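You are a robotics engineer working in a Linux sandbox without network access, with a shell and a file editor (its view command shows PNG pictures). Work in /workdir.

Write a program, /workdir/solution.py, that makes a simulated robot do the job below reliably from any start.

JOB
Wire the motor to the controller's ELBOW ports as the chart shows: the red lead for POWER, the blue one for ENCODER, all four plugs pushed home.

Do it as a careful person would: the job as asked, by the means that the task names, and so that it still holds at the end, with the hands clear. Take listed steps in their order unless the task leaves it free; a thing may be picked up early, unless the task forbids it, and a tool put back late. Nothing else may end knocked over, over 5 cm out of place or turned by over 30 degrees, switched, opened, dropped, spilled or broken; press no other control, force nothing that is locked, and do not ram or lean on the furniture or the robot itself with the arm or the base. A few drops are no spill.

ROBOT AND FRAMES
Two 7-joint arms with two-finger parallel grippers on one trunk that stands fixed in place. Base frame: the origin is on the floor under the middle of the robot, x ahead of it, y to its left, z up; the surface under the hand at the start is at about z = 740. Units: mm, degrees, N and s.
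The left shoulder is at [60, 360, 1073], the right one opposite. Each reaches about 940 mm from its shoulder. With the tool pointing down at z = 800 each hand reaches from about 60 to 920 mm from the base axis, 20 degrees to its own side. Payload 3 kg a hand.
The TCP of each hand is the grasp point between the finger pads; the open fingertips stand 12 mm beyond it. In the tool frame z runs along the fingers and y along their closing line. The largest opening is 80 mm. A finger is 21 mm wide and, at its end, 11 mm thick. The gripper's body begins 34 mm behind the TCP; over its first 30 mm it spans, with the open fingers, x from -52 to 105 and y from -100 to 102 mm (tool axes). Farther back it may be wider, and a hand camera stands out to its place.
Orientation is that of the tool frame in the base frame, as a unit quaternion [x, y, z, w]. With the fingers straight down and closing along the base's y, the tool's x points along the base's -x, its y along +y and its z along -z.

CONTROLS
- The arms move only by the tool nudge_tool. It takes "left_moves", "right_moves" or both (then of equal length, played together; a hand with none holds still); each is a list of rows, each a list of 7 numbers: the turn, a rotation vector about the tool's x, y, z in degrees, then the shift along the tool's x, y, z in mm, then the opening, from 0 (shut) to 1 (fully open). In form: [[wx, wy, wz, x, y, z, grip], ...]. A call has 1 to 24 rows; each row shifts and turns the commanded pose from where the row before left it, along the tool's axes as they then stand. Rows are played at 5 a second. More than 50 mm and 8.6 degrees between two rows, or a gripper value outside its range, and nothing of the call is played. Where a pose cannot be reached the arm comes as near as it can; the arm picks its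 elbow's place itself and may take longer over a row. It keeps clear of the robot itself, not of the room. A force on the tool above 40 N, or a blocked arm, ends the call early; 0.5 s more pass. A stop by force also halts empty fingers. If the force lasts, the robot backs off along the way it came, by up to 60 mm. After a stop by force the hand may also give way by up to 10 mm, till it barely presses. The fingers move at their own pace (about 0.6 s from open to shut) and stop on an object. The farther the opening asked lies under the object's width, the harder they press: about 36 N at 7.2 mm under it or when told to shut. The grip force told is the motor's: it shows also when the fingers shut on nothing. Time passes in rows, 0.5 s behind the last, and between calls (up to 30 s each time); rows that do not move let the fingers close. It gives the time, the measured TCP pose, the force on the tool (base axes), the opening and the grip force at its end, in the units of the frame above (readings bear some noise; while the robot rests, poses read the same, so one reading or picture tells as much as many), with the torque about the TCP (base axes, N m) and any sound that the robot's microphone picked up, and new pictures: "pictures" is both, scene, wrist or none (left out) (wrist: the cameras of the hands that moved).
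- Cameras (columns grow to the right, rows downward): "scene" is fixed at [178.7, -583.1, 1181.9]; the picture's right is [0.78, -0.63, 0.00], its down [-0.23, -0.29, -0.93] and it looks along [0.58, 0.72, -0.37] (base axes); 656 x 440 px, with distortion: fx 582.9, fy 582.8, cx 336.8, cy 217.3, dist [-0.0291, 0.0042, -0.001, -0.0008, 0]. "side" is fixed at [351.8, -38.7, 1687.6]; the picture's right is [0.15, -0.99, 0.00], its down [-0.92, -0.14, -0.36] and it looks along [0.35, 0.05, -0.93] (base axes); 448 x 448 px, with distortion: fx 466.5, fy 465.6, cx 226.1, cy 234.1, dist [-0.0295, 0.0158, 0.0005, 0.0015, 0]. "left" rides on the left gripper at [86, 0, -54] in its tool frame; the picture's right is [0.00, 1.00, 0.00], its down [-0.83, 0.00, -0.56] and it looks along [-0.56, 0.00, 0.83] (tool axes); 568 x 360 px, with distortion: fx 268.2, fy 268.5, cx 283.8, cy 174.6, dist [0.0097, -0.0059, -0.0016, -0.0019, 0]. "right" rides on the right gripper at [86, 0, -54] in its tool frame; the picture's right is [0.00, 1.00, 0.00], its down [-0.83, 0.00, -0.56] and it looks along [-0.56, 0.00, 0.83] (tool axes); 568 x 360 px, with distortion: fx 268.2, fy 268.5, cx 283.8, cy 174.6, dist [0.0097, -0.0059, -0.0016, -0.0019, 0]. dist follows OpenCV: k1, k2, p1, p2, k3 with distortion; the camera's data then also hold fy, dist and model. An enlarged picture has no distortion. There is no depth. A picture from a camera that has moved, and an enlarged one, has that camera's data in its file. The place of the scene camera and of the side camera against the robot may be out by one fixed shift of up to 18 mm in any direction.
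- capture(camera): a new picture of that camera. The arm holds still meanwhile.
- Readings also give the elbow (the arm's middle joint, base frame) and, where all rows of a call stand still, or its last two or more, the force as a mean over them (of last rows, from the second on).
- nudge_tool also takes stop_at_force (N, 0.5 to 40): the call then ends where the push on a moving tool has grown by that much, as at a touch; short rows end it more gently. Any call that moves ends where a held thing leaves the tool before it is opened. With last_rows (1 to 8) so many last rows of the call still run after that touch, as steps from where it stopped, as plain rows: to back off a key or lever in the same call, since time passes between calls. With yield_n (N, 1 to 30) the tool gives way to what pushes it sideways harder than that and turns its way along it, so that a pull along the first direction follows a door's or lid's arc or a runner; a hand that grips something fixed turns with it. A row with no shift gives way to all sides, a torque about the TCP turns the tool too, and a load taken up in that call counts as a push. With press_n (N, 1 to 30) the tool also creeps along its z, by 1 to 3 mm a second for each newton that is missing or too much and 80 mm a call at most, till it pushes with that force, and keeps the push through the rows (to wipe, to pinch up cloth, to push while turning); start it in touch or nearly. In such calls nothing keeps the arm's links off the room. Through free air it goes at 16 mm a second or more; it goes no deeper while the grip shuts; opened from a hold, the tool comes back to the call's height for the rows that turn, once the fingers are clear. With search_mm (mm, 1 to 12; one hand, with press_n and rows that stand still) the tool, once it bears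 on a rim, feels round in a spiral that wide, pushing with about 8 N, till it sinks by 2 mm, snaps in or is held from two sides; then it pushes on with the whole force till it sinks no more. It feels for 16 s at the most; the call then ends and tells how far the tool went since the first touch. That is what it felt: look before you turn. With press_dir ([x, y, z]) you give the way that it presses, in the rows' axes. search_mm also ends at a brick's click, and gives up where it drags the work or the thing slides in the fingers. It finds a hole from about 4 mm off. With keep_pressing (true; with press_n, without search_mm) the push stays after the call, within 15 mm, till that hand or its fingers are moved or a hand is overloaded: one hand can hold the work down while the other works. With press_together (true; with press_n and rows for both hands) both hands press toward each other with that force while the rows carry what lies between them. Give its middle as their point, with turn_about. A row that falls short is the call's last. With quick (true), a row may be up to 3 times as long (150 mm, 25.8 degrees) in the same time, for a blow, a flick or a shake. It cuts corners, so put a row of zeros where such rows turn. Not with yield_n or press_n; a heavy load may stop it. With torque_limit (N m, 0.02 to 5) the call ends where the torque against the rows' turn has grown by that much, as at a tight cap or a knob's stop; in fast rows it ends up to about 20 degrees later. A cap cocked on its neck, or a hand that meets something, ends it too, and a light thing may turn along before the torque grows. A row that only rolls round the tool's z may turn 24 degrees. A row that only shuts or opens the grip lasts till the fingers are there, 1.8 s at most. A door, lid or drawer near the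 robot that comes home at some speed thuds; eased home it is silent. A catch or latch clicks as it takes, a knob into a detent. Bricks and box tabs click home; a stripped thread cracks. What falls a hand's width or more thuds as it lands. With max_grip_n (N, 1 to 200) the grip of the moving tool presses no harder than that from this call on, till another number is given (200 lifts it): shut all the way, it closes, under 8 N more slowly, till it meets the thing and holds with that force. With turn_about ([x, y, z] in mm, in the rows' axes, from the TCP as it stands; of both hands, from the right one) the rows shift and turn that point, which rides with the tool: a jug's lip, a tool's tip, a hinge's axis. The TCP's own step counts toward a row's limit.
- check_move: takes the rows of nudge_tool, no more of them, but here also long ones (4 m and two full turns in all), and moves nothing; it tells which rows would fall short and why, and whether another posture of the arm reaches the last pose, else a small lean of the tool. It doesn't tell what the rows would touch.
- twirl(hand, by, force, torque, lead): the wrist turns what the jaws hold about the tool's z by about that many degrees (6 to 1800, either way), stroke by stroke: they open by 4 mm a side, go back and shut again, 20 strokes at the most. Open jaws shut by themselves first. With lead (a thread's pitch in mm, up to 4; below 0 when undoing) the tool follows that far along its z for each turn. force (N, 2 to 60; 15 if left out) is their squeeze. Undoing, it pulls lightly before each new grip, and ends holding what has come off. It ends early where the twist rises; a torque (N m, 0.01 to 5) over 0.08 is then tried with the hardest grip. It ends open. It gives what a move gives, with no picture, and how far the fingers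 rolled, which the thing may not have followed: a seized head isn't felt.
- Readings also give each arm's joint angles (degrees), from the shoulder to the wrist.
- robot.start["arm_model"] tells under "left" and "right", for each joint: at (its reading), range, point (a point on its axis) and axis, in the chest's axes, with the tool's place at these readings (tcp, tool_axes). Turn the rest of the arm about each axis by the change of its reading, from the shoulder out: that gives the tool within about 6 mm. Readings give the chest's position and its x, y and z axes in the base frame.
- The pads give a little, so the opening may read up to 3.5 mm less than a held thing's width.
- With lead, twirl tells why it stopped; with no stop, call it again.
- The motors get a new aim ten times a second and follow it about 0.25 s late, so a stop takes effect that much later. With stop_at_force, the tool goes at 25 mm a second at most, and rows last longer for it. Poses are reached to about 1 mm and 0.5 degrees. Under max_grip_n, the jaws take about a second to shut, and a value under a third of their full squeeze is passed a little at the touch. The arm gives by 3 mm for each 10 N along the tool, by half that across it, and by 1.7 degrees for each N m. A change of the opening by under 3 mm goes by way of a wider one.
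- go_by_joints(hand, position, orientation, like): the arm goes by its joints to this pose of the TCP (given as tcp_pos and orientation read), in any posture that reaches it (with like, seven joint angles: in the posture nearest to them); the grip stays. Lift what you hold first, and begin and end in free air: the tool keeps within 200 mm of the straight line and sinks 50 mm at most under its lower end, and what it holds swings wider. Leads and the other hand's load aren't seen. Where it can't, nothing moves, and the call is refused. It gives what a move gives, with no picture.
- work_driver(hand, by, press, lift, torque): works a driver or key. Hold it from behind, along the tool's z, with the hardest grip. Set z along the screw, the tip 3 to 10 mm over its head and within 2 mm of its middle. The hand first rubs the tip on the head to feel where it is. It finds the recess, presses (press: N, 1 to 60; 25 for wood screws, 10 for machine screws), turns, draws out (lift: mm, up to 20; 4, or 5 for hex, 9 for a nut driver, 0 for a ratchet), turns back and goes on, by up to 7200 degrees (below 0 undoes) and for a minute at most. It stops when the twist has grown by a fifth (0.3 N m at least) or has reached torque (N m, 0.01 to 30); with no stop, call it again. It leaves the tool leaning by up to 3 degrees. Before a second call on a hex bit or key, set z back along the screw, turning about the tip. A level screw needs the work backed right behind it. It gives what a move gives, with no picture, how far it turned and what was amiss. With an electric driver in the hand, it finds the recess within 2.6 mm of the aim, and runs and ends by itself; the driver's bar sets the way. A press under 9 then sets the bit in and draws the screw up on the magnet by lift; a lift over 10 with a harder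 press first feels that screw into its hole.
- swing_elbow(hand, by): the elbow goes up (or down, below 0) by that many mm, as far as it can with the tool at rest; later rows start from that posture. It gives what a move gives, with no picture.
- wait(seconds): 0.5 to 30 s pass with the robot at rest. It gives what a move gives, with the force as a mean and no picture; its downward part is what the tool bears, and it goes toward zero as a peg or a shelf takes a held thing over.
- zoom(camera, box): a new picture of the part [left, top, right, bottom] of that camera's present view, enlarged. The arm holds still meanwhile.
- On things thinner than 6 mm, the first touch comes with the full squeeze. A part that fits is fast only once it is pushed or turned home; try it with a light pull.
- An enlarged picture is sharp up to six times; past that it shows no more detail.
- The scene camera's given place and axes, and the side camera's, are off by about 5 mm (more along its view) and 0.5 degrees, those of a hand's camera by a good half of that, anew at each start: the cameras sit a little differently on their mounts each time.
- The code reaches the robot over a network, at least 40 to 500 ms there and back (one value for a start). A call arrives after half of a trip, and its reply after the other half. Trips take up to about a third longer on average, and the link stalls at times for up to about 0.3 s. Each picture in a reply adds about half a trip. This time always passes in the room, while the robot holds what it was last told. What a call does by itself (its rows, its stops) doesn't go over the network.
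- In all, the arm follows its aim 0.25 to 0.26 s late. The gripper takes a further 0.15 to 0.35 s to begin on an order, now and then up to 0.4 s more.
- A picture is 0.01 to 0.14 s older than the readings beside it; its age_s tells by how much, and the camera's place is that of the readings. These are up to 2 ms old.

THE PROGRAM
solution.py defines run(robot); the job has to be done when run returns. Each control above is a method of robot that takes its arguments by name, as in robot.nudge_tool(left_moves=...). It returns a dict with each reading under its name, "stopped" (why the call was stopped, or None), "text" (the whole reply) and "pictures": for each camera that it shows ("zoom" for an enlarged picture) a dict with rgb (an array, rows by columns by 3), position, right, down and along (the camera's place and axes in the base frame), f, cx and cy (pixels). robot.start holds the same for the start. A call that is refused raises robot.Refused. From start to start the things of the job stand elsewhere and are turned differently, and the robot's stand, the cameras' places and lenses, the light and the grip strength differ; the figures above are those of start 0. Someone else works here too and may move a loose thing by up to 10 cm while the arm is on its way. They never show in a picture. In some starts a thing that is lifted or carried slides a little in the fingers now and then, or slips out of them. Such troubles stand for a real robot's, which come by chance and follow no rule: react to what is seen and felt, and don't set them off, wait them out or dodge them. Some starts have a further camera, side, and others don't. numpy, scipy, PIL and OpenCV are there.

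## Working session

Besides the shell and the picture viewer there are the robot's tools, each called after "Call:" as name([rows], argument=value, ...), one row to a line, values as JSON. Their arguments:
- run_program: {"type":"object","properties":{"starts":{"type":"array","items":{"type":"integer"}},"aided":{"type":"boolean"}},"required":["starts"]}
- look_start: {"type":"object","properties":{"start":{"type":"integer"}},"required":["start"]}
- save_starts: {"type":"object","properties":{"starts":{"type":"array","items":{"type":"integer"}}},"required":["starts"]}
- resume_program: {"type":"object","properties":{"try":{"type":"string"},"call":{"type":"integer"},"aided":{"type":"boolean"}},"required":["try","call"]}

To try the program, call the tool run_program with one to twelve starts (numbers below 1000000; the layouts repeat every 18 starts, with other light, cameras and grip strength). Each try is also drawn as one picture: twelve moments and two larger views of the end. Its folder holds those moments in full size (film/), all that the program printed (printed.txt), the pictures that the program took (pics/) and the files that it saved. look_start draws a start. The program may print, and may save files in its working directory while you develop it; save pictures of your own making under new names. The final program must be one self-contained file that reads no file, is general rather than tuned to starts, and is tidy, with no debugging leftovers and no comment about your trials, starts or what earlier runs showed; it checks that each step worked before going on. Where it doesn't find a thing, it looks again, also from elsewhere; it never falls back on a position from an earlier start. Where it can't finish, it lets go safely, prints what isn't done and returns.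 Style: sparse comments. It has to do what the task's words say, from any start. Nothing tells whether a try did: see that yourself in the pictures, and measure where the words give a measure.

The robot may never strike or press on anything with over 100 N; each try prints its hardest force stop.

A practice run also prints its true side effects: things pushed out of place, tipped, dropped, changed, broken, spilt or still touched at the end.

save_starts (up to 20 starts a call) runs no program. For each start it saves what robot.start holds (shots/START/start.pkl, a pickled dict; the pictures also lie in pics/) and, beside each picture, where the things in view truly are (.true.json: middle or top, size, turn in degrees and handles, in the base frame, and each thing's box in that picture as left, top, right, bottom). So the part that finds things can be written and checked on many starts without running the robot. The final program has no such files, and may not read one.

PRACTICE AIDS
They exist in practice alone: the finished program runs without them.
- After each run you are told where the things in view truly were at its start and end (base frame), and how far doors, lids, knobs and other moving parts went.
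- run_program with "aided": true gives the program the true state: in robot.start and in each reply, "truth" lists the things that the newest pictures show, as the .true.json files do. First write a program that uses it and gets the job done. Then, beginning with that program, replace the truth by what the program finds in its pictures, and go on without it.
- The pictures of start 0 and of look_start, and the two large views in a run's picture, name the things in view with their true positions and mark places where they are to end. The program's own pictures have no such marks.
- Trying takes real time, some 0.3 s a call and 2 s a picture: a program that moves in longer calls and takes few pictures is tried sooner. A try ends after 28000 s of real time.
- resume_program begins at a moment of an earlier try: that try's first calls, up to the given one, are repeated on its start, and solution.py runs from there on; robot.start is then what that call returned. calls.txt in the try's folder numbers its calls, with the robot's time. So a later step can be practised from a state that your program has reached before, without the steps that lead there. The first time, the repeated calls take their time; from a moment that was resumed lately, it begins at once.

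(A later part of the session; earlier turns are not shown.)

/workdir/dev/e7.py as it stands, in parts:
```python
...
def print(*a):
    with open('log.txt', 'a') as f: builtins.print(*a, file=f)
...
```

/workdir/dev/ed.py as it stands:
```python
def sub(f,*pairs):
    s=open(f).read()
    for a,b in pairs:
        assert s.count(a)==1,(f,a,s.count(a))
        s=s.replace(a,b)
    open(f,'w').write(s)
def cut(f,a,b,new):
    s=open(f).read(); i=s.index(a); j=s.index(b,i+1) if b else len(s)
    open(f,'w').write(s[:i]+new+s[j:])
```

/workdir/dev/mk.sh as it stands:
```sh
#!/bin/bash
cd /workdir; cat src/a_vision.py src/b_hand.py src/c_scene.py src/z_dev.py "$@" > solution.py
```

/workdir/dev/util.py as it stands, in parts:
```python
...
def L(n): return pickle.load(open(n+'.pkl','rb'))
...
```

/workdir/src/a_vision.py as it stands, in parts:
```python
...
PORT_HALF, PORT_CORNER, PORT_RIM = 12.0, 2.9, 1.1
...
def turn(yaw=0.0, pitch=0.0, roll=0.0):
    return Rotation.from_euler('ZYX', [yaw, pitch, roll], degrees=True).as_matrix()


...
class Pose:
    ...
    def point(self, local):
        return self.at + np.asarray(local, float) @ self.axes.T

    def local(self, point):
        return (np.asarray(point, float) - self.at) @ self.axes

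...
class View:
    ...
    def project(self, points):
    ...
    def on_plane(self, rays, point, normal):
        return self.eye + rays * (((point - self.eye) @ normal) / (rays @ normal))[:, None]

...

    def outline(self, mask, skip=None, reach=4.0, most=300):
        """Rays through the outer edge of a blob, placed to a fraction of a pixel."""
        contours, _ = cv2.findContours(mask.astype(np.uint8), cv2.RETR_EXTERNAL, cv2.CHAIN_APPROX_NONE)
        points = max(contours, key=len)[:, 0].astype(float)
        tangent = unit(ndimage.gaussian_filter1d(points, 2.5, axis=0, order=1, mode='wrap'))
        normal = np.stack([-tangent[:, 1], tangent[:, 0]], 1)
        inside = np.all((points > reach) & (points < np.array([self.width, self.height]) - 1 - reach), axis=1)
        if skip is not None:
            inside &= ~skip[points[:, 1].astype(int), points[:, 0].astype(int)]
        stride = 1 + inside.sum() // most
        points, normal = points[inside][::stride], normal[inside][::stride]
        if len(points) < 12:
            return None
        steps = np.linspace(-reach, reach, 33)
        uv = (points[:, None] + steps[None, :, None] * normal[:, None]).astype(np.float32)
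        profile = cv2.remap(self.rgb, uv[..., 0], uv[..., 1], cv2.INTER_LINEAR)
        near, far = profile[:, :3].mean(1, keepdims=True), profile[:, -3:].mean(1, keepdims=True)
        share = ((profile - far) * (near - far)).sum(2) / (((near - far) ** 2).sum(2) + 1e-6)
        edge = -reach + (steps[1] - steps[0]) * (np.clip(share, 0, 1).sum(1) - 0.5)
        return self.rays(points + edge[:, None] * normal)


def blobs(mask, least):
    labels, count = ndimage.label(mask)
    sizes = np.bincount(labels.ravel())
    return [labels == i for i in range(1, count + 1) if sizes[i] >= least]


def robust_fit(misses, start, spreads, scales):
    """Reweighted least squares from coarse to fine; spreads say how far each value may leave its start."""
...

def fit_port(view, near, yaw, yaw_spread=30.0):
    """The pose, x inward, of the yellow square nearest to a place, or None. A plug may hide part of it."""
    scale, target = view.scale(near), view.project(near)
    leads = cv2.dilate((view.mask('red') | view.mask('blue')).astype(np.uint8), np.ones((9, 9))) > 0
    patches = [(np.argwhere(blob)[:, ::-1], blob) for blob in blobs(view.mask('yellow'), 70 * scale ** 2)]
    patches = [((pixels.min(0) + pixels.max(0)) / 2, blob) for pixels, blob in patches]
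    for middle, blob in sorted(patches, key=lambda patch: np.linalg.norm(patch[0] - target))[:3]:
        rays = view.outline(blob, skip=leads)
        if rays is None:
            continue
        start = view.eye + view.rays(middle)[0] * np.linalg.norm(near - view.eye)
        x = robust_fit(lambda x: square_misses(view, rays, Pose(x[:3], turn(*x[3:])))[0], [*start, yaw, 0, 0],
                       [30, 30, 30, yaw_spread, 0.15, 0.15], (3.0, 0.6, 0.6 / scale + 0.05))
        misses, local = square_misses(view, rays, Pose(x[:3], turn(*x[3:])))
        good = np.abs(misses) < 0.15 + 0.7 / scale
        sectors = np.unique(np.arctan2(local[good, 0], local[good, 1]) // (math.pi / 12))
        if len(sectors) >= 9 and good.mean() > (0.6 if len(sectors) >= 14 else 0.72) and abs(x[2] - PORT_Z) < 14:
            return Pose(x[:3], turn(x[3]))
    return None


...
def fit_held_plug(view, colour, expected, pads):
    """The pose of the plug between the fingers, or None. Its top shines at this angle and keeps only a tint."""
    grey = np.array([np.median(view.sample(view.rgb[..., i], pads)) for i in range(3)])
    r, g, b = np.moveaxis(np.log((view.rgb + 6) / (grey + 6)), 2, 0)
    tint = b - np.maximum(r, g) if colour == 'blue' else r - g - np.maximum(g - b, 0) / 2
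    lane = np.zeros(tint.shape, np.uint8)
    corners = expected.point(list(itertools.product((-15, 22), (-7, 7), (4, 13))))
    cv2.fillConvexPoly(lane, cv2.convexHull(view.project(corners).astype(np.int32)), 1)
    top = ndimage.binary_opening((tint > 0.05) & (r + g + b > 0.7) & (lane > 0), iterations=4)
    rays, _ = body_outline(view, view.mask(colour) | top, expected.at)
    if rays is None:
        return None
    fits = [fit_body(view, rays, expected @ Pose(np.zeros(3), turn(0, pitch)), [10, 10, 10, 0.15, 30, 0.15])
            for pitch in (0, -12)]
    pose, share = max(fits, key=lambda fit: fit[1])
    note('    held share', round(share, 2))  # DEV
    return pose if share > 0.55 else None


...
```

View /workdir/v/m.png

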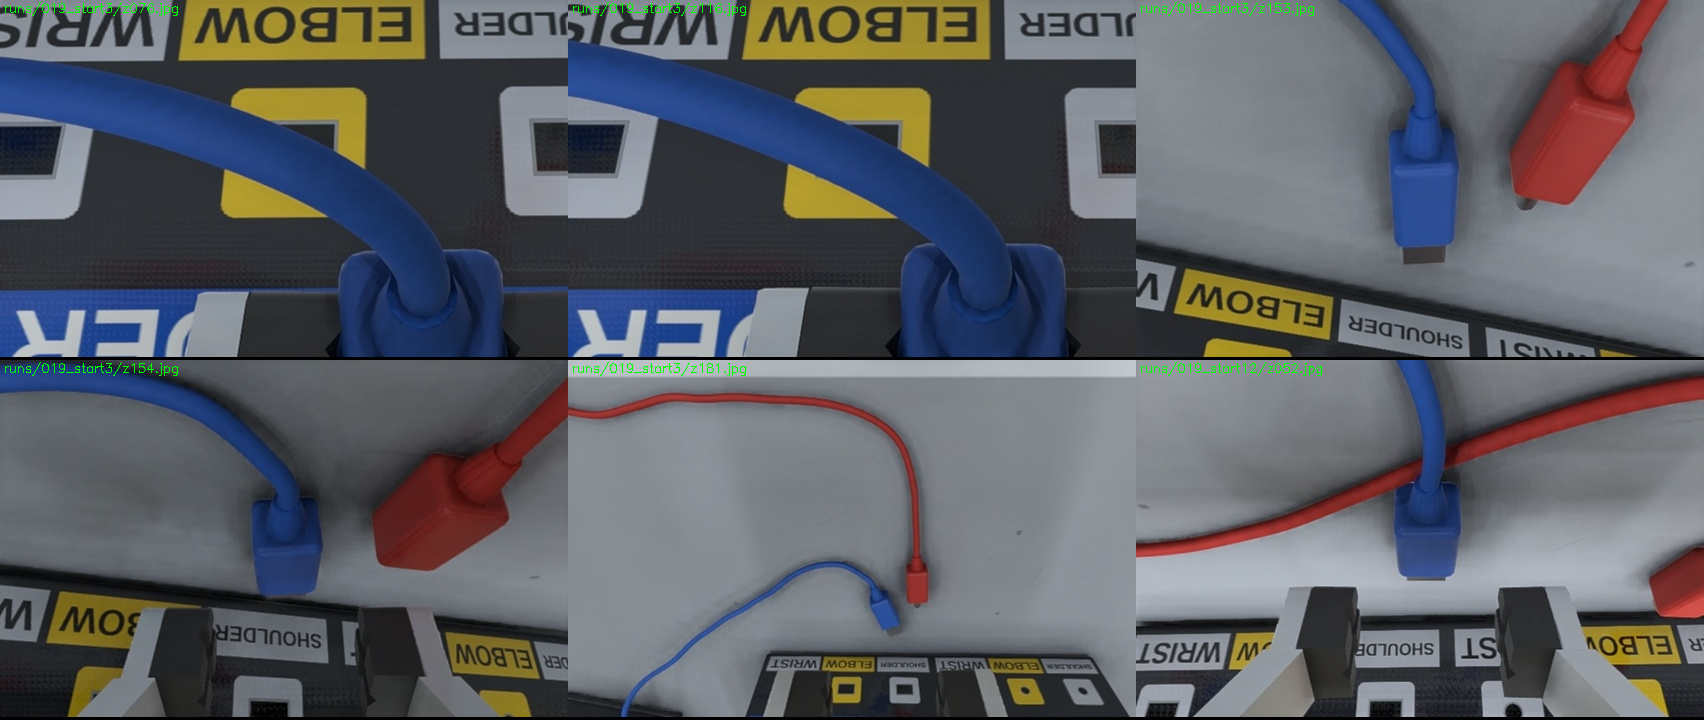

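```bash
cd /workdir && python3 - <<'EOF'
import sys; sys.path.insert(0,'/workdir/dev')
from ed import *
a='/workdir/src/a_vision.py'
cut(a,'def fit_port(','        x = robust_fit(lambda x: square_misses','''def yellow_patches(view, near, yaw):
    """Filled outlines of the yellow patches nearest to a place; pieces that a cable cuts apart come first, as one."""
    face = Pose(near, turn(yaw))

    def distance(pixels):
        return np.abs(face.local(view.on_plane(view.rays(pixels.mean(0)), near, face.axes[:, 0]))).max()

    pieces = sorted((np.argwhere(blob)[:, ::-1] for blob in blobs(view.mask('yellow'), 20 * view.scale(near) ** 2)), key=distance)
    close = [piece for piece in pieces if distance(piece) < PORT_HALF + 2]
    for pixels in ([np.vstack(close)] if len(close) > 1 else []) + pieces[:3]:
        if len(pixels) > 70 * view.scale(near) ** 2:
            yield view.hull(pixels), (pixels.min(0) + pixels.max(0)) / 2


def fit_port(view, near, yaw, yaw_spread=30.0):
    """The pose, x inward, of the yellow square nearest to a place, or None. A lead may hide part of it."""
    scale = view.scale(near)
    leads = cv2.dilate((view.mask('red') | view.mask('blue')).astype(np.uint8), np.ones((9, 9))) > 0
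    for patch, middle in yellow_patches(view, near, yaw):
        rays = view.outline(patch, skip=leads)
        if rays is None:
            continue
        start = view.eye + view.rays(middle)[0] * np.linalg.norm(near - view.eye)
''')
sub(a,('''    def outline(self''','''    def hull(self, pixels):
        mask = np.zeros((self.height, self.width), np.uint8)
        return cv2.fillConvexPoly(mask, cv2.convexHull(np.ascontiguousarray(pixels, np.int32)), 1) > 0

    def outline(self'''),
('''    lane = np.zeros(tint.shape, np.uint8)
    corners = expected.point(list(itertools.product((-15, 22), (-7, 7), (4, 13))))
    cv2.fillConvexPoly(lane, cv2.convexHull(view.project(corners).astype(np.int32)), 1)
''','''    lane = view.hull(view.project(expected.point(list(itertools.product((-15, 22), (-7, 7), (4, 13))))))
'''),
("& (lane > 0), iterations","& lane, iterations"))
EOF
dev/mk.sh src/d_job.py; cp solution.py /tmp/sol.py; cp dev/good_018.py /tmp/old.py
cat > dev/tport.py <<'EOF'
# compare old and new fit_port over logged pictures
from util import *
import sys,glob,re; sys.path.insert(0,'/tmp')
import sol,old
from multiprocessing import Pool
def job(d):
    out=[]; n=None; dev={}; port=None
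    def pp(name,col):
        c,y=dev[name]; w=(74 if name=='controller' else -25)*(1 if col=='POWER' else -1)
        return sol.Pose(c,sol.turn(y)).point([-60,w,0]),y
    for l in open(d+'/log.txt'):
        w=l.split(); near=None
        if l.startswith('    picture'): n=int(w[1])
        elif w and w[0] in('controller','motor'):
            x=[float(v) for v in re.findall(r'-?\d+\.?\d*',l)]; dev[w[0]]=(np.array(x[:3]),x[3])
        elif l.startswith('CONNECT'): port=(w[2][:-2],w[3])
        elif l.startswith('    port'): near=np.array(re.search(r'\[(.*?)\]',l).group(1).split(),float); y,s=0,30; k='survey'
        elif l.startswith('  port'): near,y=pp(*port); s=3; k='sight'
        elif l.startswith('gap'): near,y=pp(w[2][:-2],w[3]); s=.3; k='insp'
        if near is not None:
            p=L(f'{d}/z{n:03d}'); a=old.fit_port(old.View(p),near,y,s); b=sol.fit_port(sol.View(p),near,y,s)
            out.append((k,d[-10:],n,None if a is None else a.at-near,None if b is None else b.at-near))
    return out
if __name__=='__main__':
    R=sum(Pool(8).map(job,[d for p in sys.argv[1:] for d in glob.glob('/workdir/runs/'+p)]),[])
    for k in('survey','sight','insp'):
        r=[x for x in R if x[0]==k]; both=np.array([x[4]-x[3] for x in r if x[3] is not None and x[4] is not None and np.linalg.norm(x[4]-x[3])<2])
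        print(k,len(r),len(both),both.mean(0),both.std(0))
        for x in r:
            if (x[3] is None)!=(x[4] is None) or (x[3] is not None and np.linalg.norm(x[4]-x[3])>=2): print('  ',*x[1:])
EOF
nproc; time OMP_NUM_THREADS=1 ./py dev/tport.py '019_*' '017_start8' '018_start181*' '018_start540*'
```

```text
2
survey 718 711 [ 0.  0. -0.] [0.1 0.  0. ]
   _start5407 32 None [ -2.5 -63.8   0.2]
sight 85 78 [-0.  0.  0.] [0. 0. 0.]
   019_start3 76 [-74.8  11.4  10.9] [0.6 0.4 0. ]
   019_start3 86 [-73.8  11.6  10.7] [ 0.   0.4 -0.1]
   019_start3 96 [-75.   10.7  11.2] [ 0.1  0.3 -0.1]
   019_start3 106 [-75.   10.6  10.8] [-0.2  0.3 -0.1]
   019_start3 116 [11.7 -2.4 -4.2] [ 0.1  0.3 -0.1]
   019_start3 126 [-1.8  0.7  0.8] [0.1 0.4 0.1]
   019_start3 136 [-74.7  11.1  11.3] [0.8 0.3 0. ]
insp 111 111 [ 0.  0. -0.] [0. 0. 0.]
real	0m46.964s
user	1m23.502s
sys	0m7.668s
```

```bash
cd /workdir && wc -l src/*.py && cat src/d_job.py
```

```text
  368 src/a_vision.py
  131 src/b_hand.py
   86 src/c_scene.py
  481 src/d_job.py
   19 src/y_drop.py
   15 src/z_dev.py
 1100 total


# ---------------------------------------------------------------- the job

TILT, CABLE_TILT = 22.0, 8.0
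GRIP_BACK, GRIP_ABOVE = 8.0, 9.2  # the TCP's place behind and above a plug's middle
GRIP_OPENING, HELD_OPENING, CABLE_OPENING = 32.0, 16.0, 22.0
STAND_OFF = 22.0
HOME_GAP = 0.65
CARRY_Z, TRAVEL_Z = TABLE_Z + 95.0, TABLE_Z + 135.0
MOST_STEPS, MOST_SETBACKS, MOST_PUSHES = 45, 14, 3
MOST_STEPS, MOST_SETBACKS = 22, 5  # DEV
# Hand poses as x, y, z, yaw, tilt: for the left hand in the base frame, and in a port's frame.
LOOKOUTS = [(530, 160, 930, 0, 20), (470, 240, 1000, -12, 15), (590, 140, 910, 8, 24), (520, 330, 960, -25, 12)]
CALIBRATION_VIEWS = [(-210, 0, 150, 0, 20), (-60, 70, 90, 0, 5), (-50, 0, 70, 40, 22), (-40, 0, 70, 0, 22),
                     (-50, 0, 70, -40, 22), (-60, -70, 90, 0, 36)]


def grip_pose(plug, twist=0.0):
    yaw = plug.yaw + twist
    return Pose(Pose(plug.at, turn(yaw)).point([-GRIP_BACK, 0, GRIP_ABOVE]), attitude(yaw, TILT))


def plug_at(port, colour, depth):
    """A plug's pose when its tip is that deep in a port."""
    return port @ offset(depth - TIP_LENGTH[colour] - PLUG_HALF[0] - PORT_RIM)


def way_in(port):
    return [grip_pose(plug_at(port.pose, port.colour, depth)) for depth in (-STAND_OFF, -10, 0, TIP_LENGTH[port.colour])]


def way_down(grip):
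    return [grip.shifted(up * UP) for up in (75, 50, 25, 0)]


class Job:
    def __init__(self, robot):
        self.hands = [Hand(robot, 'left'), Hand(robot, 'right')]
        self.controller = Device('controller', 148.0, CONTROLLER_BLOCKS)
        self.motor = Device('motor', -50.0, MOTOR_BLOCKS)
        self.devices = [self.controller, self.motor]
        self.ports = [Port(device, colour) for colour in ('blue', 'red') for device in self.devices]
        self.loose = {}
        self.slid = 0.0

    # getting about

    def obstacles(self):
        boxes = [box for device in self.devices if device.pose for box in device.boxes()]
        return boxes + [(port.pose @ offset(-22), np.array([22.0, 8.0, 7.0])) for port in self.ports if port.taken]

    def travel(self, hand, target):
        """Up, across and down; it feels its way on the way down and while it carries a plug."""
        for height in np.array([0, 45, 90]) + (CARRY_Z if hand.held else TRAVEL_Z):
            a, b = (Pose(level(pose.at, max(pose.at[2], height)), pose.axes) for pose in (hand.aim, target))
            if clearance(between(a, b, 12), max(hand.opening, HELD_OPENING), self.obstacles(), hand.held) > 8:
                break
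        if hand.held:
            hand.move(a, b, target, step=12, stop_at_force=7)
            return
        hand.move(a, b, step=35)
        hand.aim = blend(hand.aim, hand.pose, 0.2)  # rows are relative, so the aim is kept from drifting
        if b.at[2] > target.at[2] + 1:
            hand.move(target, step=12, stop_at_force=10)

    def park(self, hand):
        place = Pose(np.array([450, 400 * hand.side, 1000]), attitude(0, 10))
        if np.linalg.norm(hand.aim.at - place.at) > 5:
            self.travel(hand, place)

    def make_way_for(self, hand):
        self.park(next(other for other in self.hands if other is not hand))

    def hand_for(self, poses):
        """The nearer hand that reaches all the poses, with the other one out of its way; None if neither does."""
        for hand in sorted(self.hands, key=lambda hand: max(np.linalg.norm(pose.at - hand.shoulder) for pose in poses)):
            self.make_way_for(hand)
            if hand.reaches(poses):
                return hand
        return None

    def go_to(self, place, *later, opening=GRIP_OPENING):
        hand = self.hand_for([place, *later])
        if hand is None:
            raise Setback('the work is out of reach')
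        hand.opening = opening
        self.travel(hand, place)
        return hand

    # looking

    def survey(self):
        """Finds both devices, which ports are taken, and every loose plug."""
        self.loose = {colour: [] for colour in TIP_LENGTH}
        missing = list(self.devices)
        for x, y, z, yaw, tilt in LOOKOUTS:
            for hand in sorted(self.hands, key=lambda hand: hand.side * hand.aim.at[1]):
                hand.opening = FULL_OPENING
                self.travel(hand, Pose(np.array([x, y * hand.side, z]), attitude(yaw * hand.side, tilt)))
            views = {hand: hand.look() for hand in self.hands}
            self.find_devices(views, missing)
            if not missing:
                self.find_plugs(views)
                if all(len(self.loose[colour]) >= len(self.empty_ports(colour)) for colour in TIP_LENGTH):
                    return
        raise Setback(f'the {missing[0].name if missing else "loose plug"} was not found')

    def empty_ports(self, colour):
        return [port for port in self.ports if port.colour == colour and not port.taken]

    def find_devices(self, views, missing):
        known = [port.pose.at for port in self.ports if port.device.pose]
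        spots = []
        for hand, view in views.items():
            found = yellow_spots(view)
            found += [at for at in known if view.shows(at, 10) and all(np.linalg.norm(at - spot) > 25 for spot in found)]
            spots += [(np.linalg.norm(spot - view.eye), hand, spot) for spot in found]
        seen = {hand: {colour: [] for colour in TIP_LENGTH} for hand in views}
        for _, hand, spot in sorted(spots, key=lambda entry: entry[0]):
            if not missing:
                return
            done = [port.pose.at for port in self.ports if port.device not in missing]
            if any(np.linalg.norm(spot - at) < 60 for at in done):
                continue
            view = hand.zoom(spot, 80)
            pose = fit_port(view, spot, 0)
            colour = pose and label_colour(view, pose)
            note('    port', hand.name, spot, pose and pose.at, pose and round(pose.yaw, 1), colour)  # DEV
            if not colour:
                continue
            seen[hand][colour].append((pose, shows_plug(view, colour, pose)))
            for device, power, encoder in itertools.product(list(missing), seen[hand]['red'], seen[hand]['blue']):
                pose = pair_up(device, view, power[0], encoder[0])
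                if pose and device in missing:
                    device.pose = pose
                    missing.remove(device)
                    for port in self.ports:
                        if port.device is device:
                            port.taken = (power if port.colour == 'red' else encoder)[1]
                            port.home = port.home and port.taken
                    tell(device.name, pose.point([60, 0, 0]), round(pose.yaw, 1), power[1], encoder[1])  # DEV

    def find_plugs(self, views):
        boxes = self.obstacles()
        for colour, plugs in self.loose.items():
            spots = [(np.linalg.norm(spot - view.eye), hand, spot) for hand, view in views.items()
                     for spot in plug_spots(view, colour) if gaps(np.linspace(spot, view.eye, 80), boxes).min() > 3]
            for _, hand, spot in sorted(spots, key=lambda entry: entry[0]):
                if len(plugs) >= len(self.empty_ports(colour)) or any(np.linalg.norm(spot - plug.at) < 22 for plug in plugs):
                    continue
                plug = fit_lying_plug(hand.zoom(spot, 90), colour, spot)
                if plug and all(np.linalg.norm(plug.at - other.at) > 13 for other in plugs):
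                    plugs.append(plug)
                    tell(' ', colour, plug.at, round(plug.yaw))  # DEV

    def calibrate(self, hand):
        """Looks at the nearest port from several sides to learn how the hand's camera sits."""
        self.make_way_for(hand)
        port, sights = min(self.ports, key=lambda port: np.linalg.norm(port.pose.at - hand.shoulder)).pose, []
        for *at, yaw, tilt in CALIBRATION_VIEWS:
            place = port @ Pose(np.array(at, float), attitude(yaw, tilt))
            if clearance([place], hand.opening, self.obstacles()) > 10 and hand.reaches([place]):
                self.travel(hand, place)
                seen, camera = fit_port(hand.zoom(port.at, 55), port.at, port.yaw, 1), hand.pose @ hand.mount
                if not seen and not sights:
                    raise Setback('a port is no longer where it was seen')
                sights += [(camera, camera.local(seen.at))] if seen else []
        hand.mount_error = fit_mount_error(sights, port.at) if len(sights) >= 4 else None
        if hand.mount_error is None:
            raise Setback(f"the {hand.name} hand's views of a port do not agree")

    def inspect(self, port):
        """Looks steeply down at the plug in a port and notes how far it stands out."""
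        port.home = False
        for along, aside in ((20, 0), (5, 30), (5, -30)):
            hand = self.go_to(Pose(port.pose.point([along, aside, 110]), attitude(port.pose.yaw, TILT)))
            view = hand.zoom(port.pose.point([-14, 0, 0]), 75)
            seen = fit_port(view, port.pose.at, port.pose.yaw, 0.3)
            gap = seen and seat_gap(view, port.colour, seen)
            if gap is not None:
                tell('gap', port, round(gap, 2), seen.at - port.pose.at)  # DEV
                port.home = gap < HOME_GAP * (2 if port.pushes else 1)
                return hand, plug_at(view.at_height(seen, PORT_Z), port.colour, TIP_LENGTH[port.colour] - gap), gap
        raise Setback(f'no plug shows in {port}')

    # making room

    def room_wanted(self, ports):
        """How far the controller has to slide along its face for the hand to get at these ports."""
        def room(by):
            return min(clearance(way_in(port), GRIP_OPENING, self.controller.boxes(by)) if port.device is self.motor else
                       clearance([pose.shifted(by * left) for pose in way_in(port)], GRIP_OPENING, self.motor.boxes())
                       for port in ports)

        left = self.controller.pose.axes[:, 1]
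        away = np.sign((self.controller.pose.at - self.motor.pose.at) @ left)
        tell('room', round(room(0), 1))  # DEV
        if room(0) > 7:
            return 0.0
        return away * next((by for by in range(8, 130, 2) if room(away * by) > 13), 130)

    def slide_controller(self, by):
        """Pushes on the controller's end with shut fingers."""
        frame, way = self.controller.pose, np.sign(by) * self.controller.pose.axes[:, 1]
        starts = [Pose(frame.point([depth, -np.sign(by) * 179, 32 + tilt / 2]), attitude(frame.yaw, tilt))
                  for depth in (56, 44, 32, 20, 10) for tilt in (TILT, 36)]
        for start in sorted(starts, key=lambda pose: -min(clearance([pose], 0, self.motor.boxes()), 5)):
            hand = self.hand_for([start.shifted(60 * UP), start, start.shifted((abs(by) + 20) * way)])
            if hand:
                break
        else:
            raise Setback("the controller's end is out of reach")
        tell('slide from', frame.local(start.at))  # DEV
        hand.opening = 0
        self.travel(hand, start.shifted(60 * UP))
        hand.move(start, step=5, stop_at_force=8)
        if hand.play(between(start, start.shifted(30 * way), 3), stop_at_force=5):
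            raise Setback('the controller is not where it was seen')
        touch, gone = hand.pose.at, 0.0
        tell('touch', round((touch - start.at) @ way, 1))  # DEV
        try:
            for _ in range(4):
                if gone < abs(by) - 2:
                    hand.move(hand.aim.shifted((abs(by) - gone) * way), step=4)
                    gone = (hand.pose.at - touch) @ way
                    tell('slid', round(gone, 1), 'of', by, hand.force)  # DEV
        finally:
            self.slid += np.sign(by) * max(0.0, (hand.pose.at - touch) @ way)
        hand.move(hand.pose.shifted(-6 * way), hand.pose.shifted(40 * UP - 6 * way), step=10)

    def draw_out(self, colour, plug):
        """Drags a plug that cannot be gripped where it lies into the open, by its cable."""
        hand = self.go_to(Pose(level(plug.at - [100, 0, 0], TRAVEL_Z + 25), attitude(0, 0)))
        plug = self.sight_plug(hand, colour, plug.at)
        view = hand.zoom(plug.point([-70, 0, 0]), 250)
        shifts = [turn(aside) @ [-by, 0, 0] for by in range(30, 160, 10) for aside in (0, 25, -25, 50, -50)]
        shift = next((shift for shift in shifts if self.plan_grip(plug.shifted(0.8 * shift), margin=15)
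                      and not cluttered(view, plug.shifted(shift), 0, 32, but=colour)), np.array([-70, 0, 0]))
        spin = turn(np.clip(-plug.yaw, -40, 40))
        for hold in trace_cable(view, colour, plug)[1:]:
            grip = Pose(level(hold.at, TABLE_Z + 15), attitude((hold.yaw + 90) % 180 - 90, CABLE_TILT))
            end = Pose(grip.at + shift + 3 * UP, spin @ grip.axes)
            path = way_down(grip) + between(grip, end, 15)
            if clearance(path, CABLE_OPENING, self.obstacles()) > 8 and not cluttered(view, hold, 7, 24):
                break
        else:
            raise Setback(f'the {colour} lead cannot be gripped where it lies')
        tell('DRAW', colour, plug.at, grip.at, round(grip.yaw - 180), shift)  # DEV
        hand = self.go_to(path[0], grip, end, opening=CABLE_OPENING)
        hand.move(grip.shifted(8 * UP), step=8, stop_at_force=8)
        hand.play(between(hand.aim, grip.shifted(-6 * UP), 1), stop_at_force=3)
        hand.move(hand.pose.shifted(0.7 * UP))
        hand.set_opening(0)
        tell('  cable', hand.pose.at, hand.width, hand.force)  # DEV
        if not 1.5 < hand.width < 12:
            raise Setback(f'the fingers did not shut on the {colour} cable')
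        hand.move(hand.aim.shifted(3 * UP), end, step=8, stop_at_force=7)
        hand.let_go()

    # plugging in

    def plan_grip(self, plug, margin=7.0):
        """A grip and an opening for a lying plug that are clear of the devices; the shutting fingers take up any twist."""
        for twist in (0, 10, -10, 20, -20):
            grip, opening = grip_pose(plug, twist), GRIP_OPENING + abs(twist) / 2
            if clearance(way_down(grip), opening, self.obstacles()) > margin:
                return grip, opening
        return None

    def sight_plug(self, hand, colour, near):
        plug = fit_lying_plug(hand.zoom(near, 90), colour, near)
        if plug is None or np.linalg.norm(plug.at - near) > 30:
            raise Setback(f'the {colour} plug is no longer where it was seen')
        return plug

    def sight_held(self, hand, colour):
        """Measures how the plug sits in the fingers; False if the picture does not tell."""
        if hand.width < 10:
            raise Setback(f'the {colour} plug has left the fingers')
        pads = hand.pose.point([[9, side * y, z] for side in (-1, 1) for y in (11, 12, 13) for z in range(-4, 7, 2)])
        expected = hand.pose @ hand.held
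        plug = fit_held_plug(hand.zoom(expected.at, 45), colour, expected, pads)
        q = plug and Pose(np.zeros(3), attitude(0, TILT)) @ hand.pose.inverse() @ plug; tell('  held', q and q.at, q and round(q.pitch, 1), q and round(q.yaw, 1), hand.width, hand.reading[hand.name + '_gripper_force'], hand.force)  # DEV
        if plug:
            hand.held = hand.pose.inverse() @ plug
        return plug is not None

    def pick(self, hand, port, plug):
        """Grips a lying plug after two closer looks at it."""
        grip, hand.opening = self.plan_grip(plug)
        self.travel(hand, grip.shifted(75 * UP))
        for height in (75, 22):
            plug = self.sight_plug(hand, port.colour, plug.at)
            plan = self.plan_grip(plug, margin=4)
            if plan is None:
                raise Setback(f'the {port.colour} plug lies too near a device')
            grip, hand.opening = plan
            hand.move(grip.shifted(height * UP), grip.shifted((22 if height > 22 else 10) * UP), step=8, stop_at_force=10)
        port.fumbled = True
        hand.settle(grip.shifted(10 * UP), 1.0)
        hand.move(hand.aim.shifted(-9 * UP), step=3, stop_at_force=6)
        hand.settle(grip, 0.7)
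        hand.set_opening(0)
        if not 12.5 < hand.width < 17.5:
            raise Setback(f'the fingers did not shut on the {port.colour} plug')
        port.fumbled, hand.picked_at = False, hand.aim
        hand.held = hand.pose.inverse() @ Pose(plug.at, turn(grip.yaw + 180))
        hand.held.at[1] = 0.0
        tell('  lying', attitude(0, TILT) @ hand.held.at, round(wrap(grip.yaw + 180 - plug.yaw)))  # DEV

    def sight_port(self, hand, port):
        """Measures the port from just above the way in, past the plug's cable."""
        for aside, up in ((20, 45), (-20, 45), (40, 55), (-40, 55)):
            place = (plug_at(port.pose, port.colour, -STAND_OFF) @ offset(y=aside * hand.side, z=up)) @ hand.held.inverse()
            if clearance([place], HELD_OPENING, self.obstacles(), hand.held) < 5:
                continue
            self.travel(hand, place)
            view = hand.zoom(port.pose.at + 8 * UP, 60)
            seen = fit_port(view, port.pose.at, port.pose.yaw, 3)
            if seen:
                tell('  port', port.pose.local(seen.at), round(wrap(seen.yaw - port.pose.yaw), 1), aside, label_colour(view, seen))  # DEV
                if (np.linalg.norm(seen.at - port.pose.at) > 12 or abs(wrap(seen.yaw - port.pose.yaw)) > 5
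                        or label_colour(view, seen) not in (port.colour, None)):
                    break
                return view.at_height(Pose(seen.at, port.pose.axes), PORT_Z)
        raise Setback(f'{port} is no longer where it was seen')

    def push_in(self, hand, home, length):
        """Feeds the plug in along the port's axis and tries it with a light pull; False if it is not fast."""
        ahead = hand.ahead
        trace = []  # DEV
        for _ in range(36):
            miss = hand.pose.at - home.at
            depth, push = length + miss @ ahead, -hand.force @ ahead
            trace.append(f'{depth:.1f}/{push:.0f}' + (f'({miss @ np.cross(UP, ahead):.1f},{miss[2]:.1f}|{hand.force @ np.cross(UP, ahead):.0f},{hand.force[2]:.0f})' if len(trace) % 3 == 0 else ''))  # DEV
            if push > (13 if depth < 3 else 22) or depth > length + 3.5:
                break
            steer = 0.4 * (miss - (miss @ ahead) * ahead) if depth < 0 else 0
            hand.move(hand.aim.shifted(1.2 * ahead - steer))
        tell('  push', *trace)  # DEV
        return depth >= 3 and hand.draw_back(4) and hand.draw_back(0)

    def connect(self, hand, plug, port):
        colour, length = port.colour, TIP_LENGTH[port.colour]
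        self.pick(hand, port, plug)
        for higher in (0.0, 0.0, 1.3, -1.3):
            target = self.sight_port(hand, port).shifted(higher * UP)
            for up in (5, 9, 1):
                hand.move(plug_at(target, colour, -STAND_OFF).shifted(up * UP) @ hand.held.inverse(), step=8, stop_at_force=8)
                if self.sight_held(hand, colour):
                    break
            near, home = (plug_at(target, colour, depth) @ hand.held.inverse() for depth in (-5, length))
            if angle_between(home.axes, attitude(target.yaw, TILT)) > 12 or clearance([home], 16, port.device.boxes()) < 0:
                raise Setback(f'the {colour} plug has slid too far in the fingers')
            hand.move(near.shifted(-10 * hand.ahead), near, step=5, stop_at_force=8)
            hand.settle(near)
            if self.push_in(hand, home, length):
                port.taken, port.pushes = True, 0
                hand.let_go()
                return
            hand.move(near.shifted(-15 * hand.ahead), step=5)
        raise Setback(f'the plug did not go into {port}')

    def push_home(self, port):
        """Grips a plug that stands out of its port and pushes it again."""
        hand, plug, gap = self.inspect(port)
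        if port.home:
            return
        port.pushes += 1
        grip = grip_pose(plug)
        self.travel(hand, grip.shifted(20 * UP))
        hand.move(grip, step=4, stop_at_force=6)
        hand.settle(grip)
        hand.set_opening(0)
        fast = hand.width > 10 and self.push_in(hand, grip.shifted(gap * hand.ahead), TIP_LENGTH[port.colour])
        hand.let_go()
        if not fast:
            raise Setback(f'the plug does not hold in {port}')

    def connect_next(self):
        colour = next(colour for colour in ('blue', 'red') if self.empty_ports(colour))
        ports = self.empty_ports(colour)
        pairs = min((list(zip(order, ports)) for order in itertools.permutations(self.loose[colour], len(ports))),
                    key=lambda pairs: sum(np.sum((plug.at - port.pose.at) ** 2) for plug, port in pairs))
        plug, port = min(pairs, key=lambda pair: clearance(way_down(grip_pose(pair[0])), GRIP_OPENING, self.obstacles()))
        plan = None if port.fumbled else self.plan_grip(plug)
        hand = plan and self.hand_for(way_down(plan[0])[::3] + way_down(way_in(port)[-1])[1::2])
        tell('CONNECT', port, hand and hand.name)  # DEV
        if hand:
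            self.connect(hand, plug, port)
        else:
            port.fumbled = False
            self.draw_out(colour, plug)

    # the whole

    def waiting(self):
        return [port for port in self.ports if not port.home and not (port.taken and port.pushes >= MOST_PUSHES)]

    def advance(self):
        """Looks afresh and takes the next step; True once nothing is left to do."""
        self.survey()
        unknown = [hand for hand in self.hands if hand.mount_error is None]
        if unknown:
            for hand in unknown:
                self.calibrate(hand)
            return False
        for port in self.ports:
            if port.taken and not port.home:
                self.inspect(port)
        waiting = self.waiting()
        proud = [port for port in waiting if port.taken]
        by = self.room_wanted(waiting) if waiting else 0.0
        if by:
            self.slide_controller(by)
        elif proud:
            self.push_home(proud[0])
        elif waiting:
            self.connect_next()
        elif abs(self.slid) > 25:
            self.slide_controller(-self.slid + 8 * np.sign(self.slid))
        else:
            for port in self.ports:
                self.inspect(port)
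            return not self.waiting()
        return False

    def put_down(self, hand):
        """Lays the plug back where it was picked up or, if the way there is barred, on what is beneath."""
        try:
            hand.move(hand.aim.shifted(-20 * hand.ahead), step=5, stop_at_force=25)
            self.travel(hand, hand.picked_at.shifted(15 * UP))
        except Setback:
            hand.aim = hand.pose
        hand.play(between(hand.aim, Pose(level(hand.aim.at, hand.picked_at.at[2]), hand.aim.axes), 4), stop_at_force=4)

    def free_hands(self):
        """Leaves both hands empty and above the work."""
        for hand in self.hands:
            if hand.opening == 0 and hand.width > 1.5:
                if hand.held:
                    self.put_down(hand)
                hand.let_go()
            hand.held = None
            if hand.aim.at[2] < TRAVEL_Z:
                hand.move(Pose(level(hand.aim.at, TRAVEL_Z), hand.aim.axes), step=15)

    def finish(self):
        self.free_hands()
        for hand in sorted(self.hands, key=lambda hand: -hand.side * hand.aim.at[1]):
            self.park(hand)

    def left_to_do(self):
        missing = [f'no plug is home in {port}' for port in self.ports if not port.home]
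        return missing + (['the controller is not back in its place'] if abs(self.slid) > 25 else [])


def run(robot):
    job, setbacks = Job(robot), []
    for _ in range(MOST_STEPS):
        try:
            job.free_hands()
            if job.advance():
                break
        except (Setback, robot.Refused) as setback:
            tell('SETBACK', setback)  # DEV
            setbacks.append(setback)
            if len(setbacks) >= MOST_SETBACKS:
                break
    for _ in range(3):
        try:
            job.finish()
            break
        except (Setback, robot.Refused) as setback:
            setbacks.append(setback)
    if job.left_to_do():
        print('Not done:', '; '.join(job.left_to_do()) + '.', *(f'Last setback: {last}.' for last in setbacks[-1:]))
    else:
        print('All four plugs are home.')
    print(*[f'[{s}]' for s in setbacks], round(job.hands[0].reading['time']))  # DEV
```

```bash
cd /workdir && cat src/b_hand.py src/c_scene.py src/z_dev.py src/y_drop.py; cat dev/mk.sh dev/ed.py dev/b.sh
```

```text
# ---------------------------------------------------------------- hands

class Setback(Exception):
    """A step did not work out; the job goes on from a fresh look."""


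def attitude(yaw, tilt):
    """Fingers down and closing across the heading, leaning so that they point ahead by tilt."""
    return turn(yaw, -tilt) @ np.diag([-1.0, 1.0, -1.0])


def blend(a, b, share):
    spin = Rotation.from_matrix(a.axes.T @ b.axes).as_rotvec()
    return Pose(a.at + (b.at - a.at) * share, a.axes @ Rotation.from_rotvec(spin * share).as_matrix())


def between(a, b, step, turn_step=7.0):
    count = max(1, math.ceil(np.linalg.norm(b.at - a.at) / step), math.ceil(angle_between(a.axes, b.axes) / turn_step))
    return [blend(a, b, share) for share in np.arange(1, count + 1) / count]


class Hand:
    def __init__(self, robot, name):
        self.robot, self.name = robot, name
        self.side = 1.0 if name == 'left' else -1.0
        self.reading = robot.start
        self.aim = self.pose
        self.opening = min(self.width, FULL_OPENING)
        self.shoulder = np.add(robot.start['arm_model'][name]['point'][0], robot.start['chest position'])
        self.lens = View(robot.start['pictures'][name])
        self.mount = self.pose.inverse() @ Pose(self.lens.eye, self.lens.axes)
        self.mount_error = None
        self.held = None  # a carried plug's pose in the tool frame
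        self.picked_at = None

    @property
    def pose(self):
        return Pose(np.array(self.reading[self.name + '_tcp_pos'], float),
                    Rotation.from_quat(self.reading[self.name + '_orientation']).as_matrix())

    @property
    def force(self):
        return np.array(self.reading[self.name + '_ft_force'], float)

    @property
    def width(self):
        return float(self.reading[self.name + '_gripper_width'])

    @property
    def ahead(self):
        return unit(-self.aim.axes[:, 0] * [1, 1, 0])

    def rows(self, poses):
        steps = [a.inverse() @ b for a, b in zip([self.aim] + poses, poses)]
        rows = [[*Rotation.from_matrix(s.axes).as_rotvec(degrees=True), *s.at, self.opening / FULL_OPENING] for s in steps]
        return [[float(value) for value in row] for row in rows]

    def play(self, poses, **options):
        """Runs through the poses; False if the robot stopped short."""
        for first in range(0, len(poses), 24):
            part = poses[first:first + 24]
            self.reading = self.robot.nudge_tool(**{self.name + '_moves': self.rows(part)}, pictures='none', **options)
            self.aim = self.pose if self.reading['stopped'] else part[-1]
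            note('   ', self.reading['time'], self.name, part[-1].at, self.pose.at - part[-1].at, self.force, self.width, self.reading['stopped'] or '', *[t for t in self.reading['text'].split('\n') if 'sound' in t.lower()])  # DEV
            if self.reading['stopped']:
                return False
        return True

    def reaches(self, poses):
        return 'every row is in reach' in self.robot.check_move(**{self.name + '_moves': self.rows(poses)})['text']

    def move(self, *targets, step=30.0, **options):
        poses = [self.aim]
        for target in targets:
            poses += between(poses[-1], target, step)
        if not self.play(poses[1:], **options):
            raise Setback(f'the {self.name} hand was stopped: {self.reading["stopped"]}')

    def settle(self, target, within=0.45):
        """Works off what friction in the arm leaves between aim and pose."""
        for _ in range(6):
            miss = target.at - self.pose.at
            spin = Rotation.from_matrix(target.axes @ self.pose.axes.T).as_rotvec()
            if np.linalg.norm(miss) < within and np.linalg.norm(spin) < math.radians(0.7):
                return
            if np.linalg.norm(self.aim.at + miss - target.at) > 8:
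                raise Setback(f'the {self.name} hand cannot get to its aim')
            self.move(Pose(self.aim.at + 0.8 * miss, Rotation.from_rotvec(0.5 * spin).as_matrix() @ self.aim.axes))

    def set_opening(self, opening):
        self.opening = opening
        self.play([self.aim])

    def draw_back(self, pull):
        """Draws back till the tool pulls with that force; False if nothing holds it."""
        start = self.pose.at
        for _ in range(16):
            short = pull - self.force @ self.ahead
            if abs(short) < 1.5:
                return True
            if (start - self.pose.at) @ self.ahead > 5:
                break
            self.move(self.aim.shifted(-np.clip(short / 4, -2, 2) * self.ahead))
        return False

    def let_go(self):
        self.set_opening(RELEASE_OPENING)
        self.held = None
        self.move(self.aim.shifted(45 * UP), step=10)

    def view_of(self, picture):
        view, camera = View(picture), self.pose @ self.mount
        true = camera @ (self.mount_error or offset()) @ camera.inverse() @ Pose(view.eye, view.axes)
        view.eye, view.axes = true.at, true.axes
        return view

    def look(self):
        return self.view_of(self.robot.capture(camera=self.name)['pictures'][self.name])

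    def zoom(self, point, field):
        """An enlarged view, field mm high, round a point."""
        lens, camera = self.lens, self.pose @ self.mount
        lens.eye, lens.axes = camera.at, camera.axes
        size = np.array([lens.width, lens.height], float)
        box = size * np.clip(field * lens.scale(point) / lens.height, 0.17, 1.0)
        corner = np.clip(lens.project(point) - box / 2, 0, size - box)
        reply = self.robot.zoom(camera=self.name, box=[int(v) for v in (*corner, *(corner + box))])
        keep(reply['pictures']['zoom'], self.reading, self.view_of(reply['pictures']['zoom']))  # DEV
        return self.view_of(reply['pictures']['zoom'])


# ---------------------------------------------------------------- devices and room for the hand

@dataclass(eq=False)
class Device:
    """Its frame lies on its face midway between the two ELBOW ports, x inward; blocks bound its shape."""
    name: str
    power_left_by: float
    blocks: list
    pose: Pose = None

    def boxes(self, by=0.0):
        return [(self.pose @ offset(y=by) @ offset(*np.add(low, high) / 2), np.subtract(high, low) / 2)
                for low, high in self.blocks]


@dataclass(eq=False)
class Port:
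    device: Device
    colour: str
    taken: bool = False
    home: bool = False
    fumbled: bool = False
    pushes: int = 0

    @property
    def pose(self):
        return self.device.pose @ offset(y=self.device.power_left_by / (2 if self.colour == 'red' else -2))

    def __str__(self):
        return f"the {self.device.name}'s {'POWER' if self.colour == 'red' else 'ENCODER'} port"


CONTROLLER_BLOCKS = [((0, -150, -40), (120, 150, 47))]
MOTOR_BLOCKS = [((-3, -60, -40), (120, 60, -31)), ((0, -52, -40), (32, 52, 34)),
                ((26, -44, -40), (116, 44, 50)), ((48, -22, 50), (92, 22, 72))]


def gaps(points, boxes):
    """Each point's distance from the nearest box."""
    nearest = np.full(np.shape(points)[:-1], 999.0)
    for pose, half in boxes:
        d = np.abs(pose.local(points)) - half
        nearest = np.minimum(nearest, np.linalg.norm(np.maximum(d, 0), axis=-1) + np.minimum(d.max(-1), 0))
    return nearest


def hand_balls(opening):
    """The hand as balls (x, y, z, radius) in the tool frame."""
    balls = [(-1, y, -67, 46) for y in np.linspace(-55, 55, 7)]
    balls += [(x, y, -49, 15) for x in (-14, 14) for y in (-87, 87)]
    balls += [(60, 0, -60, 18), (90, 0, -66, 24)]
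    balls += [(0, side * (opening / 2 + y), z, 11) for side in (-1, 1) for y, z in ((2, 3), (10, -7), (17, -17))]
    return np.array(balls, float)


def clearance(poses, opening, boxes, held=None):
    """The least gap between the boxes and a hand at these poses, with the plug that it holds."""
    balls = hand_balls(opening)
    if held is not None:
        balls = np.vstack([balls, [[*held.point([x, 0, 0]), radius] for x, radius in ((-10, 10), (7, 10), (21, 6))]])
    return float((gaps(np.array([pose.point(balls[:, :3]) for pose in poses]), boxes) - balls[:, 3]).min())


def pair_up(device, view, power, encoder):
    """The device's pose from two ports seen from one place, or None if they are not its ports."""
    power, encoder = (view.at_height(port, PORT_Z).at for port in (power, encoder))
    left = (power - encoder) / device.power_left_by
    pose = Pose((power + encoder) / 2, turn(math.degrees(math.atan2(-left[0], left[1]))))
    return pose if pose.local(view.eye)[0] < 0 and abs(np.linalg.norm(left) - 1) < 0.1 else None


def fit_mount_error(sights, near):
    """How a camera really sits, from (camera pose, port as seen from it) pairs; None if they disagree."""
    def misses(x):
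        parts = []
        for camera, seen in sights:
            miss, line = (camera @ Pose(x[:3], turn(*x[3:6]))).local(x[6:]) - seen, unit(seen)
            parts += [*(miss - (miss @ line) * line) / 0.2, miss @ line / (0.004 * np.linalg.norm(seen))]
        return np.array(parts)

    start, spreads = np.r_[np.zeros(6), level(near, PORT_Z)], np.array([4, 4, 4, 0.4, 0.4, 0.4, 30, 30, 0.3])
    x = least_squares(lambda x: np.r_[misses(x), (x - start) / spreads], start).x
    tell('mount', x[:3], x[3:6] * 10, x[6:], len(sights), np.round(misses(x), 1).reshape(-1, 4)[:, 3], round(np.abs(misses(x)).max(), 1))  # DEV
    return Pose(x[:3], turn(*x[3:6])) if np.abs(misses(x)).max() < 4 else None


import pickle  # DEV
np.set_printoptions(precision=1, suppress=True, linewidth=200)  # DEV
KEPT = [0]  # DEV
def note(*a):  # DEV
    with open('log.txt', 'a') as f: print(*a, file=f)  # DEV
def keep(pic, reading, view):  # DEV
    KEPT[0] += 1  # DEV
    d = dict(pic); d.update(position=view.eye, right=view.axes[:, 0], down=view.axes[:, 1], along=view.axes[:, 2]); d['state'] = {k: v for k, v in reading.items() if k not in ('pictures', 'arm_model')}  # DEV
    pickle.dump(d, open(f'z{KEPT[0]:03d}.pkl', 'wb')); cv2.imwrite(f'z{KEPT[0]:03d}.jpg', pic['rgb'][:, :, ::-1])  # DEV
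    note('    picture', KEPT[0])  # DEV
def tell(*a):  # DEV
    note(*a)  # DEV
    with open('brief.txt', 'a') as f: print(*a, file=f)  # DEV


MOST_STEPS, MOST_SETBACKS = 30, 12
_sp, _pi = Job.sight_port, Job.push_in
_seen = {}
def _drop(hand):
    hand.set_opening(22); hand.set_opening(0)
    raise Setback('TEST drop')
def sight_port(self, hand, port):
    r = _sp(self, hand, port)
    if port not in _seen:
        _seen[port] = np.random.default_rng(int(abs(hand.pose.at[0]) * 10)).integers(2)
        _seen['next'] = _seen[port] == 1
        if _seen[port] == 0: _drop(hand)
    return r
def push_in(self, hand, home, length):
    if _seen.pop('next', False): _drop(hand)
    return _pi(self, hand, home, length)
Job.sight_port, Job.push_in = sight_port, push_in
#!/bin/bash
cd /workdir; cat src/a_vision.py src/b_hand.py src/c_scene.py src/z_dev.py "$@" > solution.py
def sub(f,*pairs):
    s=open(f).read()
    for a,b in pairs:
        assert s.count(a)==1,(f,a,s.count(a))
        s=s.replace(a,b)
    open(f,'w').write(s)
def cut(f,a,b,new):
    s=open(f).read(); i=s.index(a); j=s.index(b,i+1) if b else len(s)
    open(f,'w').write(s[:i]+new+s[j:])
#!/bin/bash
# brief of runs: b.sh 016
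cd /workdir
for d in runs/$1_*; do echo "== $d"; python3 dev/brief.py $d; done
```

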